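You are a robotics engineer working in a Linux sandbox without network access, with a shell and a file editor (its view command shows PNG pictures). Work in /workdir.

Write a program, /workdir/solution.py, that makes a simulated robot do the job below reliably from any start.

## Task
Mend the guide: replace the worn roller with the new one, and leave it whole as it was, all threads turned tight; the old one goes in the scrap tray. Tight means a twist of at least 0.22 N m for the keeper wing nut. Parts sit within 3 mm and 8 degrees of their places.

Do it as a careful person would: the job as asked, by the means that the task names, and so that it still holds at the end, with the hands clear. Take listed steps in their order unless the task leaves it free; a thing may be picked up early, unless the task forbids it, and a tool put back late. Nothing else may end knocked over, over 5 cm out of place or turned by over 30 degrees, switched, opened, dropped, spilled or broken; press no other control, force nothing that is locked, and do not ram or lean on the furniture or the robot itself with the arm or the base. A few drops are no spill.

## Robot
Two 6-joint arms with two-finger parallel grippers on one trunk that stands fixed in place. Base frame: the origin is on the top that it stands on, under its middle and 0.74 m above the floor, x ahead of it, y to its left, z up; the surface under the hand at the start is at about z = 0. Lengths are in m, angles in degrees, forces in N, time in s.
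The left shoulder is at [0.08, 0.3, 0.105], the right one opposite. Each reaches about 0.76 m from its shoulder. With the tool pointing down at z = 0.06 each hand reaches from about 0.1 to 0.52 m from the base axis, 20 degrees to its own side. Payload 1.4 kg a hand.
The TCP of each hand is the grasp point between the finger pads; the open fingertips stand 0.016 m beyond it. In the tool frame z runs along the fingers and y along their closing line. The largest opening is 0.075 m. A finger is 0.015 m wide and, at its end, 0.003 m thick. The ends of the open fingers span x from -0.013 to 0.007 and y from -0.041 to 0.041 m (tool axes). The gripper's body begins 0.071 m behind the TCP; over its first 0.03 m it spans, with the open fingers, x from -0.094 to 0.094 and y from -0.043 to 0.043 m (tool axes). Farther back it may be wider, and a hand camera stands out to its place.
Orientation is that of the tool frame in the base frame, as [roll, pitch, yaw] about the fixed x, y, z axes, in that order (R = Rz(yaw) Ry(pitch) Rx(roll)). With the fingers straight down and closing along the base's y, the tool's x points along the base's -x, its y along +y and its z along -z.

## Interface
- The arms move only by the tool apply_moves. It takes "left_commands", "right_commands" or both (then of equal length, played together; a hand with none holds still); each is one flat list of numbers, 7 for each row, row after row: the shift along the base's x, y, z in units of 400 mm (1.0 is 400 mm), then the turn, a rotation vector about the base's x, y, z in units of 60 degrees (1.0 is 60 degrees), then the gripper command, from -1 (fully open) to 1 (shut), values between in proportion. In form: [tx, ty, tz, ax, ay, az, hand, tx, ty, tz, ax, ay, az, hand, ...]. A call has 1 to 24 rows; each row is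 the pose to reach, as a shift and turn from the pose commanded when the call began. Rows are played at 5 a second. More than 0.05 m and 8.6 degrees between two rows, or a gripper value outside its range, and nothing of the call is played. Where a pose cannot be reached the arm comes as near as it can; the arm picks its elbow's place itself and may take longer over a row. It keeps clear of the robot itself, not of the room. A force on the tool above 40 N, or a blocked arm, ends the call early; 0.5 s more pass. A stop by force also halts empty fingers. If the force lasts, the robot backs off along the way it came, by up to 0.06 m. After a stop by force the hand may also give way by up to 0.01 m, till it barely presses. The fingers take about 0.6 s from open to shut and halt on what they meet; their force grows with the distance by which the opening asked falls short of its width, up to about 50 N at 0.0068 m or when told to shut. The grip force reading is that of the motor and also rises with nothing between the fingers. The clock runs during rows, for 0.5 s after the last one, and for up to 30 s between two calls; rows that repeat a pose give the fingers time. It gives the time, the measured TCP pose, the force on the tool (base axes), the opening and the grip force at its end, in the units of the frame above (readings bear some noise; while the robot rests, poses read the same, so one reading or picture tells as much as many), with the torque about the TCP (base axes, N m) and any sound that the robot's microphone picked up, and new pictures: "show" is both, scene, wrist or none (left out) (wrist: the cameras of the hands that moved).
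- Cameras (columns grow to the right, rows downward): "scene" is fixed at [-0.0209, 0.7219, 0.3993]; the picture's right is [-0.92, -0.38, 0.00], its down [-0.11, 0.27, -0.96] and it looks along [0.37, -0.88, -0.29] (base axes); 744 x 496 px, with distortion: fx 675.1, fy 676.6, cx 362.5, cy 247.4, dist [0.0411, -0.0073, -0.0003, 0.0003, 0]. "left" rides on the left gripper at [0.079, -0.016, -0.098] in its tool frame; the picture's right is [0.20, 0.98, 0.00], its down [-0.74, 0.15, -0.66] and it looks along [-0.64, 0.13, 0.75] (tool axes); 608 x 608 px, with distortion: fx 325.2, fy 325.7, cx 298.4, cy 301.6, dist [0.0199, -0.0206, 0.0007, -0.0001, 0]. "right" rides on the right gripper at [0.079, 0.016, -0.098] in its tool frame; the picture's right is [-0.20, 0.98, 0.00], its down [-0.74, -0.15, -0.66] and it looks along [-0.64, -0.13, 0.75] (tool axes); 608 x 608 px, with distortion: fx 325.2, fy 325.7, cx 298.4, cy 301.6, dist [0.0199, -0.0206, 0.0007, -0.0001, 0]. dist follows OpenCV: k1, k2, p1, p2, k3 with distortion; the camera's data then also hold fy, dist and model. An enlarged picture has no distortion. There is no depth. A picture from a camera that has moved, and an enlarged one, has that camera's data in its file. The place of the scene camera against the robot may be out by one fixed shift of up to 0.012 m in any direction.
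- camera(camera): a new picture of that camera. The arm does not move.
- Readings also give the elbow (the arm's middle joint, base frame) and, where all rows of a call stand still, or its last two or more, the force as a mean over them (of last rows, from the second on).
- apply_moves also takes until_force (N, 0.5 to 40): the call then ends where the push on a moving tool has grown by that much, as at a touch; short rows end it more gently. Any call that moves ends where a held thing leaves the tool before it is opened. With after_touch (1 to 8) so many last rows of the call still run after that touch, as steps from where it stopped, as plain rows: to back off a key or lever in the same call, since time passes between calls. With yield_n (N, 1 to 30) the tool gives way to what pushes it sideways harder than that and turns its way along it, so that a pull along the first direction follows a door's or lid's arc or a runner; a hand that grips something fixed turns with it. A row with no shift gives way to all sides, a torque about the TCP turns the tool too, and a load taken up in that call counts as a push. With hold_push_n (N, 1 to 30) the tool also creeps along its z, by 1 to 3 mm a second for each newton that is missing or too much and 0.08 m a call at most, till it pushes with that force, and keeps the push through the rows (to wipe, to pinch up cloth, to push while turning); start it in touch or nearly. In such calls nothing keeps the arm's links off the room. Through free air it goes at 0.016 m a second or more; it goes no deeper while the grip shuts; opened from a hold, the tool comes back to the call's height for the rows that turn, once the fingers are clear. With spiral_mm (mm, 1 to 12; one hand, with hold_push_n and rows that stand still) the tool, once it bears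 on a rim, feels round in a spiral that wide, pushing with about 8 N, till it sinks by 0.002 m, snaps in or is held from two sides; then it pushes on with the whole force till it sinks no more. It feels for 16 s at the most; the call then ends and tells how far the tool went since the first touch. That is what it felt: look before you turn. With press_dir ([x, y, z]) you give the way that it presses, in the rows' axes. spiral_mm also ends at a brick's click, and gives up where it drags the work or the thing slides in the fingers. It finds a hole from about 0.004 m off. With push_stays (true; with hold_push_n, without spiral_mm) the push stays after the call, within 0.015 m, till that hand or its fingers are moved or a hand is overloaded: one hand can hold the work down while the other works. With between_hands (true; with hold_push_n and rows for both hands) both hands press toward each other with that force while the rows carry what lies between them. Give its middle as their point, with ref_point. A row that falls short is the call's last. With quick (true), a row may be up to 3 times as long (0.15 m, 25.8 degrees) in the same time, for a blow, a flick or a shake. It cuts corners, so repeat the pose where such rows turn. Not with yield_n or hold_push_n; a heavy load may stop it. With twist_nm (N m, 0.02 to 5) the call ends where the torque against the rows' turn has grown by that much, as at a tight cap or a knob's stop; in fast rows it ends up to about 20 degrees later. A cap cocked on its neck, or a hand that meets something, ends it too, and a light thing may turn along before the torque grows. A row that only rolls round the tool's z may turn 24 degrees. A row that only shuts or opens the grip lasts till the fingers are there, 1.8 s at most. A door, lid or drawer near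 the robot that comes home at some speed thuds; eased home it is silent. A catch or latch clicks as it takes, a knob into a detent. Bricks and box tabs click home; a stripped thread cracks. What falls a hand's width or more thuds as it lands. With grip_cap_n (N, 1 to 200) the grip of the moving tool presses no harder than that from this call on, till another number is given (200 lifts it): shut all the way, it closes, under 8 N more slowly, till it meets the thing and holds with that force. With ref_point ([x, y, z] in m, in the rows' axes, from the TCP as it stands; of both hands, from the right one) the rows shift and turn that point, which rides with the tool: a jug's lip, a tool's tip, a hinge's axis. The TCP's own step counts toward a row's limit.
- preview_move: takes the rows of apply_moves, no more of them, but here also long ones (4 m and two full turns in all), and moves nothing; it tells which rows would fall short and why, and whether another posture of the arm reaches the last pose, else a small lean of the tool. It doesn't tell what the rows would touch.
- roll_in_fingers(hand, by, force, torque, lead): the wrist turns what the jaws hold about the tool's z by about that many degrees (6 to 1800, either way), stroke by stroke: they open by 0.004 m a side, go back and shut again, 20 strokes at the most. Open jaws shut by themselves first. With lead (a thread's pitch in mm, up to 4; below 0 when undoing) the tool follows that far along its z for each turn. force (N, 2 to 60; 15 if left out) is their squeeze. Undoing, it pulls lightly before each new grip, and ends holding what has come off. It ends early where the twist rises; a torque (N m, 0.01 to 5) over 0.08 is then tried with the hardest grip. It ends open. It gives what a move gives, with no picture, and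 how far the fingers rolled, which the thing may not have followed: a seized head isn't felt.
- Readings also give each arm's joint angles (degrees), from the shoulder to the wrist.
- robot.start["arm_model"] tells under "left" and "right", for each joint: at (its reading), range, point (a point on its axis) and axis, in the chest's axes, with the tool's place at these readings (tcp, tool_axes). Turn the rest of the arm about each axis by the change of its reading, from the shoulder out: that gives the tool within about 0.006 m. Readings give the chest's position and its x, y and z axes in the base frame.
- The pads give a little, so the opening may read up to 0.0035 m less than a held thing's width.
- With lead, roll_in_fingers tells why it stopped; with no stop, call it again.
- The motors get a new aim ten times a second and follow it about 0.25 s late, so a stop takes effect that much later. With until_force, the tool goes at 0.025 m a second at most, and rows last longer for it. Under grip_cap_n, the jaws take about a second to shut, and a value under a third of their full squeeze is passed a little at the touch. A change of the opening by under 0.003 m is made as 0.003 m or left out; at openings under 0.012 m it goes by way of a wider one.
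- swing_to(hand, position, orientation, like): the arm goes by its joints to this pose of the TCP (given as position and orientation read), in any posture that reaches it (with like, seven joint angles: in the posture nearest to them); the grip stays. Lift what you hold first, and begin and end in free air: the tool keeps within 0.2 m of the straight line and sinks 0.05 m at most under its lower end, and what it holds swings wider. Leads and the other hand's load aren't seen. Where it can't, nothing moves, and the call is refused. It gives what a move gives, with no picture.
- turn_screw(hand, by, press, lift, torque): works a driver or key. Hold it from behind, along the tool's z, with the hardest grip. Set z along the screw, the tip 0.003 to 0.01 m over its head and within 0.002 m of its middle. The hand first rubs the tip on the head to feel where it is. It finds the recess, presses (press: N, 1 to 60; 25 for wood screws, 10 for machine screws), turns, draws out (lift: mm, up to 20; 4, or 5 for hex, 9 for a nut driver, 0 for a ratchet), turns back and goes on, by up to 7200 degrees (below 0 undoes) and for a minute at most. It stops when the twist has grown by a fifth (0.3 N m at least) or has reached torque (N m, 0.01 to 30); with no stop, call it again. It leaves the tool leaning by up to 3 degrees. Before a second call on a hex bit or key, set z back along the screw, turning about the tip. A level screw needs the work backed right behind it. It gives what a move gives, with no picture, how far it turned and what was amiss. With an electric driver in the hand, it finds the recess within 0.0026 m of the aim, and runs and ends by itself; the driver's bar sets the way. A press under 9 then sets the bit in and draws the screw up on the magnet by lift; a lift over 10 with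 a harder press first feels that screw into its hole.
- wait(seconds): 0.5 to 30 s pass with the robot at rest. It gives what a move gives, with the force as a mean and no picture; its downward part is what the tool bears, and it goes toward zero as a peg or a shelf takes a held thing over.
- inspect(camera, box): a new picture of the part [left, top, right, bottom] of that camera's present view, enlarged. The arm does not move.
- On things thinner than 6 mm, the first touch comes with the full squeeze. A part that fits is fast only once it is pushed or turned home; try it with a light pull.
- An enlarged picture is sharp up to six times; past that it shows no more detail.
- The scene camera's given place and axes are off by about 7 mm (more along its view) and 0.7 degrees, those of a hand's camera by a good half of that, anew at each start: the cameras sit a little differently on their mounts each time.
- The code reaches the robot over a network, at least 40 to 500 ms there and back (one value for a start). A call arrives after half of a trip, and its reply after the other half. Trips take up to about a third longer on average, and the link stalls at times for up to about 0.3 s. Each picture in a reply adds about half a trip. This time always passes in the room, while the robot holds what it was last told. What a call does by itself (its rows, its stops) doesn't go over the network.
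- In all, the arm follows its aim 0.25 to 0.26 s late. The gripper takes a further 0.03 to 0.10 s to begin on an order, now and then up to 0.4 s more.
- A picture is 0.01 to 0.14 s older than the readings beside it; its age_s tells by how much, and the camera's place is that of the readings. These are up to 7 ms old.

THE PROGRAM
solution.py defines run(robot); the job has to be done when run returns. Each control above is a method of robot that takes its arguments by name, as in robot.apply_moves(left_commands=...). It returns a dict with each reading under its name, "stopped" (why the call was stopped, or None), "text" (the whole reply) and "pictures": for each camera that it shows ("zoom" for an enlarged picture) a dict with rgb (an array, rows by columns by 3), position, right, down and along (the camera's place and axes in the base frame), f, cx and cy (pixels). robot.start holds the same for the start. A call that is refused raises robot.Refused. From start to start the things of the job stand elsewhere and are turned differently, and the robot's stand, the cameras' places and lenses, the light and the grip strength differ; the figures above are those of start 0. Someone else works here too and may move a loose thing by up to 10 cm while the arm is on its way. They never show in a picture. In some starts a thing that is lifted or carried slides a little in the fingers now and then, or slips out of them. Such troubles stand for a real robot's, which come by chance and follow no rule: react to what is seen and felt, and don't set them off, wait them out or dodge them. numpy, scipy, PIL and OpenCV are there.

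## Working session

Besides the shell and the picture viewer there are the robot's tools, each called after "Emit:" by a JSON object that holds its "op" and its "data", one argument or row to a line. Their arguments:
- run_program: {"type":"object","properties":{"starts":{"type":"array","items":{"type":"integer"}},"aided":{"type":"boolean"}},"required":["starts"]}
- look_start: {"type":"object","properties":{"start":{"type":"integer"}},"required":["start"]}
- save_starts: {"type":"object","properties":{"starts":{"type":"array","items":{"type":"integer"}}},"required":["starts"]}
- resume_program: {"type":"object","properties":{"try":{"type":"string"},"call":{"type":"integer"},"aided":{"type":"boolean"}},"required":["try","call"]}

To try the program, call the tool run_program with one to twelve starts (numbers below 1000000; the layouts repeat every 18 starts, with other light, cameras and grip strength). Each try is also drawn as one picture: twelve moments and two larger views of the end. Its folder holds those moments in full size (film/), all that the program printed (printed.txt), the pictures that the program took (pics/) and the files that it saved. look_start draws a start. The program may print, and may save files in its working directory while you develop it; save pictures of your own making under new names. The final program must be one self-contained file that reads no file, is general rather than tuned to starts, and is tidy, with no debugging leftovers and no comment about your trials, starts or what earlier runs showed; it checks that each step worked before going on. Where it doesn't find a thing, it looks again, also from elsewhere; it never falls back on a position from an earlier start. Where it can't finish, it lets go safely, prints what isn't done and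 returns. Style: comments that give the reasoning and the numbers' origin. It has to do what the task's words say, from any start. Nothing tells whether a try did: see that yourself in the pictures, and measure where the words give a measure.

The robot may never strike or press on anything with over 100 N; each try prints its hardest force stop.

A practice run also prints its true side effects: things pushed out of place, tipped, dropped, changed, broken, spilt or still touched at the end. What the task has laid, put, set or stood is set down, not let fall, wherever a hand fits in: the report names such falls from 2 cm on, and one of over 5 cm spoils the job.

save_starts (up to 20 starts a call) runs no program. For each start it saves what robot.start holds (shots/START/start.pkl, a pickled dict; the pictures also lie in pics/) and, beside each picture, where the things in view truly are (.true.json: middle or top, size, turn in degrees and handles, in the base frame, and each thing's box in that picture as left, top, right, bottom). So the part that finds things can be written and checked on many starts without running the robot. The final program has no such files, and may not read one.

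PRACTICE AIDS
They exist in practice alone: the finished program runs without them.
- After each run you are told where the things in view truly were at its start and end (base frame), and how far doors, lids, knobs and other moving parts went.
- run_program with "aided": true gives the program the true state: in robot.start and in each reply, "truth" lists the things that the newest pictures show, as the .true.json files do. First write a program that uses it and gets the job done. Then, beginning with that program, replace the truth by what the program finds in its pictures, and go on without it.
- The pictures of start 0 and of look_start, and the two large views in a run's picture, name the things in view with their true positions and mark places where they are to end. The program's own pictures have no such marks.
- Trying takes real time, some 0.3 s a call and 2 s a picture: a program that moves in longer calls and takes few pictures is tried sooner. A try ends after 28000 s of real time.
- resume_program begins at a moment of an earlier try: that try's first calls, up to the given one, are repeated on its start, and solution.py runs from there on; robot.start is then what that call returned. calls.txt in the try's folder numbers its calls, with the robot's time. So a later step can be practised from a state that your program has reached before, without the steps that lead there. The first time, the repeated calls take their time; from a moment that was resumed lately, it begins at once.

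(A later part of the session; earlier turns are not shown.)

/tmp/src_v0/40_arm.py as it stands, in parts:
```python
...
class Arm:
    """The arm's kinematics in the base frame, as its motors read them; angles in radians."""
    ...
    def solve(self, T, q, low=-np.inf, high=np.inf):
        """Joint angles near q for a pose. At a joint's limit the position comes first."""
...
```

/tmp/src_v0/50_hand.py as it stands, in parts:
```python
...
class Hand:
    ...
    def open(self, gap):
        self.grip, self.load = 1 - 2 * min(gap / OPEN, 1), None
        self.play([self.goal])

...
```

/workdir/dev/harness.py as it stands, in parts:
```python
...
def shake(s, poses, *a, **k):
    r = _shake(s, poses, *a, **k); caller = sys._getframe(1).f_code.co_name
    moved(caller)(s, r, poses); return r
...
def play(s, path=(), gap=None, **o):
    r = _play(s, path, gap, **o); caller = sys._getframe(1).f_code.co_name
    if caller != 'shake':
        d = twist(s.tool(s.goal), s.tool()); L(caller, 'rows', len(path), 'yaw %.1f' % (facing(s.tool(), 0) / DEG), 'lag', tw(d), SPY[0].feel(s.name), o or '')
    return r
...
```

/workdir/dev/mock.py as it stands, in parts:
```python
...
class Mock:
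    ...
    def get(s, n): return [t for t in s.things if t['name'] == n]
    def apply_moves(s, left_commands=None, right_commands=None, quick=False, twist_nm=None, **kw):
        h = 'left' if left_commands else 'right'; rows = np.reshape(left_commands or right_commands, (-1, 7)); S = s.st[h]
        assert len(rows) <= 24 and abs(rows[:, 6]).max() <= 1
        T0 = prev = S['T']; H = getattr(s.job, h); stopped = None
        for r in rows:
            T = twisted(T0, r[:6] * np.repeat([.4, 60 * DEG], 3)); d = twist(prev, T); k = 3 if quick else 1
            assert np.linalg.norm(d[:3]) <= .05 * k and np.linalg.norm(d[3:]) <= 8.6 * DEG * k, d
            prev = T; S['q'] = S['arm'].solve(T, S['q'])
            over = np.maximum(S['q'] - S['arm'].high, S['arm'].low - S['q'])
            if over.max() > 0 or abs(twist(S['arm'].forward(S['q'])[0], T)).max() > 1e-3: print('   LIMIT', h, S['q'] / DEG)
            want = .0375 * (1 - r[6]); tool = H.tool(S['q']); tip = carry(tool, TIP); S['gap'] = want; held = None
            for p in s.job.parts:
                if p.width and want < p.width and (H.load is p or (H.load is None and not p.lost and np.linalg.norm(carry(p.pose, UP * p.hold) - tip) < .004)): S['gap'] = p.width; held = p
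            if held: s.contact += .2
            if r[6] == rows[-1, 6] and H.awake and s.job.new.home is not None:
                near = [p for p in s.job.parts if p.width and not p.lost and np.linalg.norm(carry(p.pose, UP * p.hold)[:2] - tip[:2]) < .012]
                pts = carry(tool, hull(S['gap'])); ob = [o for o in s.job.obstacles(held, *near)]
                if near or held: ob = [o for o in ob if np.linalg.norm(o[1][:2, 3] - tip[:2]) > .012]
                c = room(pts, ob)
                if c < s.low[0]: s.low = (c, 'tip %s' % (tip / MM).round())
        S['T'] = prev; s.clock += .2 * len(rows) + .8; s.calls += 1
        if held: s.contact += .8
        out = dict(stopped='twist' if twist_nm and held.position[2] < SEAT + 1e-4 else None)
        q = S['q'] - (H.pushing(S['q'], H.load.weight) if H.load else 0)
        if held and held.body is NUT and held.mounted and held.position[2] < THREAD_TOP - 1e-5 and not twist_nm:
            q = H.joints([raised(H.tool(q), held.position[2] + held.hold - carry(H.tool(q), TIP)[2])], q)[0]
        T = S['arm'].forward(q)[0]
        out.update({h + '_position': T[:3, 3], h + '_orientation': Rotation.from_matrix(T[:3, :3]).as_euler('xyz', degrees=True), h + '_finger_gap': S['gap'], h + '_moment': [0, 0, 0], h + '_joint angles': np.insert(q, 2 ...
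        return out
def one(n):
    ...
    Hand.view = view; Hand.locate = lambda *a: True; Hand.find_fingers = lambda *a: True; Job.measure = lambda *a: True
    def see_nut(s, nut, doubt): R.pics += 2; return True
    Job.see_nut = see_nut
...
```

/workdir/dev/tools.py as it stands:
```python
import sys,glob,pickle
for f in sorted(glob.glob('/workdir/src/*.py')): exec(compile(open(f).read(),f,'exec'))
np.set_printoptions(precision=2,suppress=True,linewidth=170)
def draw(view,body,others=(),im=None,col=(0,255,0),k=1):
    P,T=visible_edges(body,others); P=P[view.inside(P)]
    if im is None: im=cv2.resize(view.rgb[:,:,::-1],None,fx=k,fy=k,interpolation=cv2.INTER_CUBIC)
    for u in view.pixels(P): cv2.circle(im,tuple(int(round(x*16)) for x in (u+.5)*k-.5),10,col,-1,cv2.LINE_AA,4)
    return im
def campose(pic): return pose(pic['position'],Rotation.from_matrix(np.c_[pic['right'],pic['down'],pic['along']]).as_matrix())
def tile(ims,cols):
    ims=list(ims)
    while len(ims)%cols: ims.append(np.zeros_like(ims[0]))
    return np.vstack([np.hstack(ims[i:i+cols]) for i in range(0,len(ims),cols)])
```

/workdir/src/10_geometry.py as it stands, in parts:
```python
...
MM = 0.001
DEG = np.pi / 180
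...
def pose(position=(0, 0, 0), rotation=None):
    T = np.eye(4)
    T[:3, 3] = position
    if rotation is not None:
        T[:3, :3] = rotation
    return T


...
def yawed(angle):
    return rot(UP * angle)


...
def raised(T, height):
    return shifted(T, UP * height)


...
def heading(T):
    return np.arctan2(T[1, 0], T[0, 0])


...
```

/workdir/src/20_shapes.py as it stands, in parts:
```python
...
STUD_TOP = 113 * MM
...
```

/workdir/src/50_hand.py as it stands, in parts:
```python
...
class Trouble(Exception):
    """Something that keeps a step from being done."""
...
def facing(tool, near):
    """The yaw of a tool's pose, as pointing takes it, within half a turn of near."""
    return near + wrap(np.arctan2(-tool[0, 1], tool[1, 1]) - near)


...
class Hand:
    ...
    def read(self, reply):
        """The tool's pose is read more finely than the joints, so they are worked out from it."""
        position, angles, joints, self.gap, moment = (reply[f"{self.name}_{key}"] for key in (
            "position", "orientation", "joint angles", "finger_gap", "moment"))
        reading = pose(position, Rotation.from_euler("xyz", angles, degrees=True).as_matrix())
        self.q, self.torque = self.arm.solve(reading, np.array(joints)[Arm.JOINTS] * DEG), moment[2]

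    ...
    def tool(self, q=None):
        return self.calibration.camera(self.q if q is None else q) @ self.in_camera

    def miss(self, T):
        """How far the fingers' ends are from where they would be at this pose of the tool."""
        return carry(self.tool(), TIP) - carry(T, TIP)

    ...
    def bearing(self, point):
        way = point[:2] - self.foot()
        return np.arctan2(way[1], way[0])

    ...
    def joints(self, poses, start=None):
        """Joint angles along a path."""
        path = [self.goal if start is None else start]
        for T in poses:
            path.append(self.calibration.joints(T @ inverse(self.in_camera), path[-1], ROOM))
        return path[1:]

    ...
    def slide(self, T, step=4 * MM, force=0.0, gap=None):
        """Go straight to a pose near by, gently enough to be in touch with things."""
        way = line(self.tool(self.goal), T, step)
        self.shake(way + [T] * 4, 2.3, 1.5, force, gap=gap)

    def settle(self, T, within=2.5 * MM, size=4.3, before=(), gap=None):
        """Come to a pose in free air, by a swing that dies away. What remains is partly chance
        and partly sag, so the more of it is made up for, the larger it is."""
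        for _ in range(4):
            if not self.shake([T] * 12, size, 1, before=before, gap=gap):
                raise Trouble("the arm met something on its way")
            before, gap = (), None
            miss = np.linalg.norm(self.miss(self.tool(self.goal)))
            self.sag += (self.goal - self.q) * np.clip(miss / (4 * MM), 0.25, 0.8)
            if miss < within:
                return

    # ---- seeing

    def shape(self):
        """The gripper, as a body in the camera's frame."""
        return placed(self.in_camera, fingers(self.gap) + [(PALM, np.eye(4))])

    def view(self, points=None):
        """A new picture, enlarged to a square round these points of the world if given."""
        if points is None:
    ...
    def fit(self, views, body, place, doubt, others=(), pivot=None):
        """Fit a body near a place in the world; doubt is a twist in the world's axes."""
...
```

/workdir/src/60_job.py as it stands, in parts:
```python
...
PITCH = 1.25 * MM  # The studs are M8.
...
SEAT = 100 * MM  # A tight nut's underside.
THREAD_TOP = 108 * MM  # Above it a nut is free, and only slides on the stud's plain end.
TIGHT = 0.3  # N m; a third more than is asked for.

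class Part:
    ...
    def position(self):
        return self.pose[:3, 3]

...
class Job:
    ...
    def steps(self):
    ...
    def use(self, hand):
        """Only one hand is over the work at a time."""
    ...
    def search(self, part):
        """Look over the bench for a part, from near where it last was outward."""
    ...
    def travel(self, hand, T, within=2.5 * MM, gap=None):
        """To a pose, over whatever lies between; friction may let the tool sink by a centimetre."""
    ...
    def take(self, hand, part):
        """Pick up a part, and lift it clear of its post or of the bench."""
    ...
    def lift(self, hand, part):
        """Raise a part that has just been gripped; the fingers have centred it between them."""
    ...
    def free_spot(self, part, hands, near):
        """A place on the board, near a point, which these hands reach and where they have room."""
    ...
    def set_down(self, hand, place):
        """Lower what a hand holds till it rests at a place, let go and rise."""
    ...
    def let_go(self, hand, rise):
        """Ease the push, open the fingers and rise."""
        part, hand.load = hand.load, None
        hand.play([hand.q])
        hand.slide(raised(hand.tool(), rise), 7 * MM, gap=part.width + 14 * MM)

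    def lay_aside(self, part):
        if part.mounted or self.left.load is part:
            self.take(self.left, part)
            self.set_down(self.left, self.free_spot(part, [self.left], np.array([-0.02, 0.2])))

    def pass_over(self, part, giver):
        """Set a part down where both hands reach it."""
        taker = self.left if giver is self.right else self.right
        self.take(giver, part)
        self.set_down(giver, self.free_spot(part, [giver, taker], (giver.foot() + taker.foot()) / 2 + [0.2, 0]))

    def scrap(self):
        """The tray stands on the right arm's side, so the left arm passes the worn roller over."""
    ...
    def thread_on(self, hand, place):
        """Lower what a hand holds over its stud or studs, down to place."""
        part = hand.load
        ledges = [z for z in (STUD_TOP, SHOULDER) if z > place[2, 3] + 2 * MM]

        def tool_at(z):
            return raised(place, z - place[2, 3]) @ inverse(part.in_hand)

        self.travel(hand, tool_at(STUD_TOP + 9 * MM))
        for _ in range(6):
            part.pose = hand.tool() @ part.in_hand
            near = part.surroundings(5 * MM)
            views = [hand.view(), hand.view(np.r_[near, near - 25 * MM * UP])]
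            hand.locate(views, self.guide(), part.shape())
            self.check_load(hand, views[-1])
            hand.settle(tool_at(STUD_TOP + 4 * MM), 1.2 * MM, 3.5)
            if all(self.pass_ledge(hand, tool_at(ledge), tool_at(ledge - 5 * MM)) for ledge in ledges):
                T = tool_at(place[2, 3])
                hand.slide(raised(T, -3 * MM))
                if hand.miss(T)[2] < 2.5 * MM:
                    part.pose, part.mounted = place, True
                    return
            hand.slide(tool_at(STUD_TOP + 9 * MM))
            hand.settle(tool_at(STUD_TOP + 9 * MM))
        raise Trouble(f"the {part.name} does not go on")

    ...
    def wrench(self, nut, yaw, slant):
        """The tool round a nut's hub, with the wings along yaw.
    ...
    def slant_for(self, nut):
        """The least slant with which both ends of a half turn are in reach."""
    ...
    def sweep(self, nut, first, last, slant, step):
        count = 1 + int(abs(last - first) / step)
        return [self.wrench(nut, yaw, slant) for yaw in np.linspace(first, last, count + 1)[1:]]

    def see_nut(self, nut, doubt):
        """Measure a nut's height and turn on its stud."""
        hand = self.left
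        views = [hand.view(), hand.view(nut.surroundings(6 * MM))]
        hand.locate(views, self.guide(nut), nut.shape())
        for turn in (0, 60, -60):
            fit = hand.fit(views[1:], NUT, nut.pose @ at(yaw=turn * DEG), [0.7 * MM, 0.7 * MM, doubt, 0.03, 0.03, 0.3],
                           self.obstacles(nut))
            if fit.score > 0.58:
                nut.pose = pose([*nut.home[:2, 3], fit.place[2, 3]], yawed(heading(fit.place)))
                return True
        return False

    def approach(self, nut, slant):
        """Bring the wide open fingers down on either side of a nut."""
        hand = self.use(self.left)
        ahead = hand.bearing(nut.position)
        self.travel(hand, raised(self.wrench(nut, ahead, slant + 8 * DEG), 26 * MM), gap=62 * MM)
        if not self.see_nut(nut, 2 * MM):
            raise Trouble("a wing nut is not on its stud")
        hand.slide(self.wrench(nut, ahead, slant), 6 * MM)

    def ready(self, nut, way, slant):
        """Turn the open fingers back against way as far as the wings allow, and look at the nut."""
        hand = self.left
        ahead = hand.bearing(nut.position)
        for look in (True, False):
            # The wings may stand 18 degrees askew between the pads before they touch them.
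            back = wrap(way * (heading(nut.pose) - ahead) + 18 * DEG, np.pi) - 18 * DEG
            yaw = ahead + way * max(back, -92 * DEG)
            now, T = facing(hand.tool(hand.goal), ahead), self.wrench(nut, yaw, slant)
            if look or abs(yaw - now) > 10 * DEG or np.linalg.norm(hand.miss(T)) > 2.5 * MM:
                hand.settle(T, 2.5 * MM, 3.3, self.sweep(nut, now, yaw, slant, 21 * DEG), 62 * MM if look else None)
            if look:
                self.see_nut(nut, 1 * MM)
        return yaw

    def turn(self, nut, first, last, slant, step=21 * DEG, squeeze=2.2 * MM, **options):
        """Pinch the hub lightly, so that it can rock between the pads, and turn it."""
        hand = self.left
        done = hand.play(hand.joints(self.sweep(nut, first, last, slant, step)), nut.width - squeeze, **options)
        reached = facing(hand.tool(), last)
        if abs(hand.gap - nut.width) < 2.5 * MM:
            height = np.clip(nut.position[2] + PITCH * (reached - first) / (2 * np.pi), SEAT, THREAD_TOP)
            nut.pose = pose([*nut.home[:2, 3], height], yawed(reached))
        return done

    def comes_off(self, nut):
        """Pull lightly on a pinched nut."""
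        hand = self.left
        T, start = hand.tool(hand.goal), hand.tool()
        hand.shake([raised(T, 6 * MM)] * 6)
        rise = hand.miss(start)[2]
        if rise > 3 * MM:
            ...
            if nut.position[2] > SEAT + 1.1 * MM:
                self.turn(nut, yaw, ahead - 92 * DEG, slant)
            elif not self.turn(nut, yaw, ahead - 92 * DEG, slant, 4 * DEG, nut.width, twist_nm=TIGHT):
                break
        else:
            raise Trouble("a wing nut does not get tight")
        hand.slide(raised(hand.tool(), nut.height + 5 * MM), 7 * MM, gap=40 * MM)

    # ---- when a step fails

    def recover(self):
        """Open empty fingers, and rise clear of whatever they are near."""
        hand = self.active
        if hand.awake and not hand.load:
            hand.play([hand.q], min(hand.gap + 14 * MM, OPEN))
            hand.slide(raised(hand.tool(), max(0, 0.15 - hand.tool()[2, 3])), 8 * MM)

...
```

```bash
cd /workdir
python3 - <<'E'
import re
p='/workdir/src/50_hand.py'; s=open(p).read()
a=s.index("    def settle("); b=s.index("    # ---- seeing")
s=s[:a]+'''    def settle(self, T, within=2.5 * MM, before=(), gap=None):
        """Come to a pose in free air, by a swing that dies away. What remains is mostly chance,
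        so only a fifth of it is put down to sag, and the swing is tried again."""
        for _ in range(4):
            if not self.shake([T] * 12, 3.3, 1, before=before, gap=gap):
                raise Trouble("the arm met something on its way")
            before, gap = (), None
            self.sag = np.clip(self.sag + (self.goal - self.q) / 5, -0.7 * DEG, 0.7 * DEG)
            if np.linalg.norm(self.miss(self.tool(self.goal))) < within:
                return

'''+s[b:]
s=s.replace('''        position, angles, joints, self.gap, moment = (reply[f"{self.name}_{key}"] for key in (
            "position", "orientation", "joint angles", "finger_gap", "moment"))''','''        position, angles, joints, self.gap = (reply[f"{self.name}_{key}"] for key in (
            "position", "orientation", "joint angles", "finger_gap"))''')
s=s.replace("self.q, self.torque = self.arm.solve(reading, np.array(joints)[Arm.JOINTS] * DEG), moment[2]","self.q = self.arm.solve(reading, np.array(joints)[Arm.JOINTS] * DEG)")
open(p,'w').write(s)

p='/workdir/src/60_job.py'; s=open(p).read()
s=s.replace("hand.settle(tool_at(STUD_TOP + 4 * MM), 1.2 * MM, 3.5)","hand.settle(tool_at(STUD_TOP + 4 * MM), 1.2 * MM)")
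s=s.replace('''THREAD_TOP = 108 * MM  # Above it a nut is free, and only slides on the stud's plain end.
TIGHT = 0.3  # N m; a third more than is asked for.''','''THREAD_TOP = 107.7 * MM  # Above it a nut is free, and only slides on the stud's plain end.
TIGHT = 0.45  # N m; twice what is asked for, since the reading is only good to about 0.1 N m.
STROKE = 92 * DEG  # To either side; the wings look the same after half a turn.
ASKEW = 16 * DEG  # So far the wings may stand askew between the pads without touching them.''')
a=s.index("    def approach("); b=s.index("    # ---- when a step fails")
s=s[:a]+'''    def approach(self, nut, slant):
        """Bring the wide open fingers down on either side of a nut."""
        hand = self.use(self.left)
        ahead = hand.bearing(nut.position)
        self.travel(hand, raised(self.wrench(nut, ahead, slant + 8 * DEG), 26 * MM), gap=62 * MM)
        self.see_nut(nut, 2 * MM)
        hand.slide(self.wrench(nut, ahead, slant), 6 * MM)

    def ready(self, nut, way, slant, stroke=STROKE):
        """Turn the open fingers back against way as far as the wings allow, and look at the nut."""
        hand = self.left
        ahead = hand.bearing(nut.position)
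        for look in (True, False):
            back = (way * (heading(nut.pose) - ahead) + stroke + ASKEW) % np.pi - stroke - ASKEW
            yaw = ahead + way * max(back, -stroke)
            now, T = facing(hand.tool(hand.goal), ahead), self.wrench(nut, yaw, slant)
            if look or abs(yaw - now) > 10 * DEG or np.linalg.norm(hand.miss(T)) > 2.5 * MM:
                hand.settle(T, 2.5 * MM, self.sweep(nut, now, yaw, slant, 21 * DEG), 62 * MM if look else None)
            if look:
                self.see_nut(nut, 1 * MM)
        return yaw

    def turn(self, nut, first, last, slant, step=21 * DEG, squeeze=2.2 * MM, **options):
        """Pinch the hub lightly, so that it can rock between the pads, and turn it."""
        hand = self.left
        done = hand.play(hand.joints(self.sweep(nut, first, last, slant, step)), nut.width - squeeze, **options)
        reached = facing(hand.tool(), last)
        if abs(hand.gap - nut.width) < 2.5 * MM:
            height = np.clip(nut.position[2] + PITCH * (reached - first) / (2 * np.pi), SEAT, THREAD_TOP)
            nut.pose = pose([*nut.home[:2, 3], height], yawed(reached))
        return done

    def comes_off(self, nut, pinched):
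        """Pull lightly on a nut that was pinched at this pose of the tool."""
        hand = self.left
        T = hand.tool(hand.goal)
        hand.shake([raised(T, max(hand.miss(T)[2], 0) + 7 * MM)] * 8)
        rise = hand.miss(pinched)[2]
        if rise > 3.5 * MM and hand.gap > nut.width - 1.5 * MM:
            nut.pose = raised(nut.pose, rise)
            return True
        hand.shake([T] * 4)
        return False

    def unscrew(self, nut):
        hand = self.left
        if nut.mounted:
            slant, ahead = self.slant_for(nut), hand.bearing(nut.position)
            self.approach(nut, slant)
            for _ in range(26):
                yaw = self.ready(nut, 1, slant)
                pinched = hand.tool()
                self.turn(nut, yaw, ahead + STROKE, slant)
                # Near the thread's end the fingers open only on a nut that a pull shows to be held.
                if nut.position[2] > THREAD_TOP - 0.8 * MM and self.comes_off(nut, pinched):
                    break
            else:
                raise Trouble("a wing nut does not come off")
            hand.play([hand.q], 0)
            self.lift(hand, nut)
        self.lay_aside(nut)

    def fasten(self, nut):
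        hand = self.left
        ahead = hand.bearing(nut.home[:3, 3])
        if not nut.mounted:
            self.take(hand, nut)
            self.thread_on(hand, pose([*nut.home[:2, 3], THREAD_TOP], yawed(ahead)))
            self.let_go(hand, nut.height)
        slant = self.slant_for(nut)
        self.approach(nut, slant)
        stops = 0
        for _ in range(32):
            # Under a tight twist the hub slips till the wings bear on the pads, which takes a longer stroke.
            stroke = STROKE + 10 * DEG * (nut.position[2] < SEAT + 0.6 * MM)
            yaw = self.ready(nut, -1, slant, stroke)
            if nut.position[2] > SEAT + 1.1 * MM:
                self.turn(nut, yaw, ahead - stroke, slant)
            elif not self.turn(nut, yaw, ahead - stroke, slant, 4 * DEG, nut.width, twist_nm=TIGHT):
                stops += 1
                if stops == 2:
                    break
        else:
            raise Trouble("a wing nut does not get tight")
        hand.slide(raised(hand.tool(), nut.height + 5 * MM), 7 * MM, gap=40 * MM)
        self.see_nut(nut, 1 * MM)

'''+s[b:]
s=s.replace('''                nut.pose = pose([*nut.home[:2, 3], fit.place[2, 3]], yawed(heading(fit.place)))
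                return True
        return False
''','''                nut.pose = pose([*nut.home[:2, 3], fit.place[2, 3]], yawed(heading(fit.place)))
                return
        nut.lost, nut.mounted = True, False
        raise Trouble("a wing nut is not on its stud")
''')
s=s.replace('''    def lay_aside(self, part):
        if part.mounted''','''    def lay_aside(self, part):
        if part.lost:
            self.search(part)
        if part.mounted''')
open(p,'w').write(s)
E
cat > dev/p2.py <<'E'
def plan(job):
    S = job.steps()
    def find():
        for part in (job.new, job.tray): job.search(part)
    def over():
        job.pass_over(job.new, job.right)
    def left():
        job.take(job.left, job.new)
        job.set_down(job.left, job.free_spot(job.new, [job.left], np.array([-0.02, 0.2])))
    def back():
        job.worn = job.new; job.take(job.left, job.new); job.scrap()
    return [S[0], ('find', find), ('over', over), ('left', left), ('back', back), S[-1]]
E
dev/build.sh dev/harness.py dev/p2.py; timeout 500 python3 dev/mock.py 0 1
```

```text
0 TROUBLE a wing nut does not come off
1 TROUBLE a wing nut does not come off
```

```bash
cd /workdir; python3 - <<'E'
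p='dev/mock.py'; s=open(p).read()
s=s.replace("(H.load is p or (H.load is None","(H.load is p or S.get('held') is p or (H.load is None")
s=s.replace("            if held: s.contact += .2\n","            S['held'] = held\n            if held: s.contact += .2\n")
s=s.replace("def see_nut(s, nut, doubt): R.pics += 2; return True","def see_nut(s, nut, doubt): R.pics += 2")
open(p,'w').write(s)
E
timeout 550 python3 dev/mock.py 0 1 11
```

```text
0 clock 1056 contact 464 calls 304 pics 187 slants [0, 0] find:24s/1000 unscrew:137s/8 unscrew:141s/5 take:28s/-0 take:29s/-4 take:31s/17 take:31s/20 put:102s/17 put:45s/14 put:35s/20 put:33s/15 put:31s/-4 put:31s/-3 screw:175s/0 screw:176s/6 draw:8s/15
1 clock 1053 contact 463 calls 302 pics 187 slants [1, 7] find:24s/1000 unscrew:137s/3 unscrew:141s/1 take:28s/-4 take:29s/-4 take:31s/14 take:29s/20 put:103s/15 put:46s/13 put:30s/17 put:33s/14 put:32s/-4 put:31s/-4 screw:175s/-1 screw:175s/2 draw:8s/15
11 clock 1052 contact 463 calls 302 pics 187 slants [0, 4] find:24s/1000 unscrew:137s/5 unscrew:141s/1 take:29s/-4 take:30s/-4 take:31s/16 take:29s/20 put:103s/17 put:44s/18 put:30s/16 put:33s/15 put:31s/-4 put:32s/-4 screw:174s/0 screw:176s/3 draw:8s/15
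```

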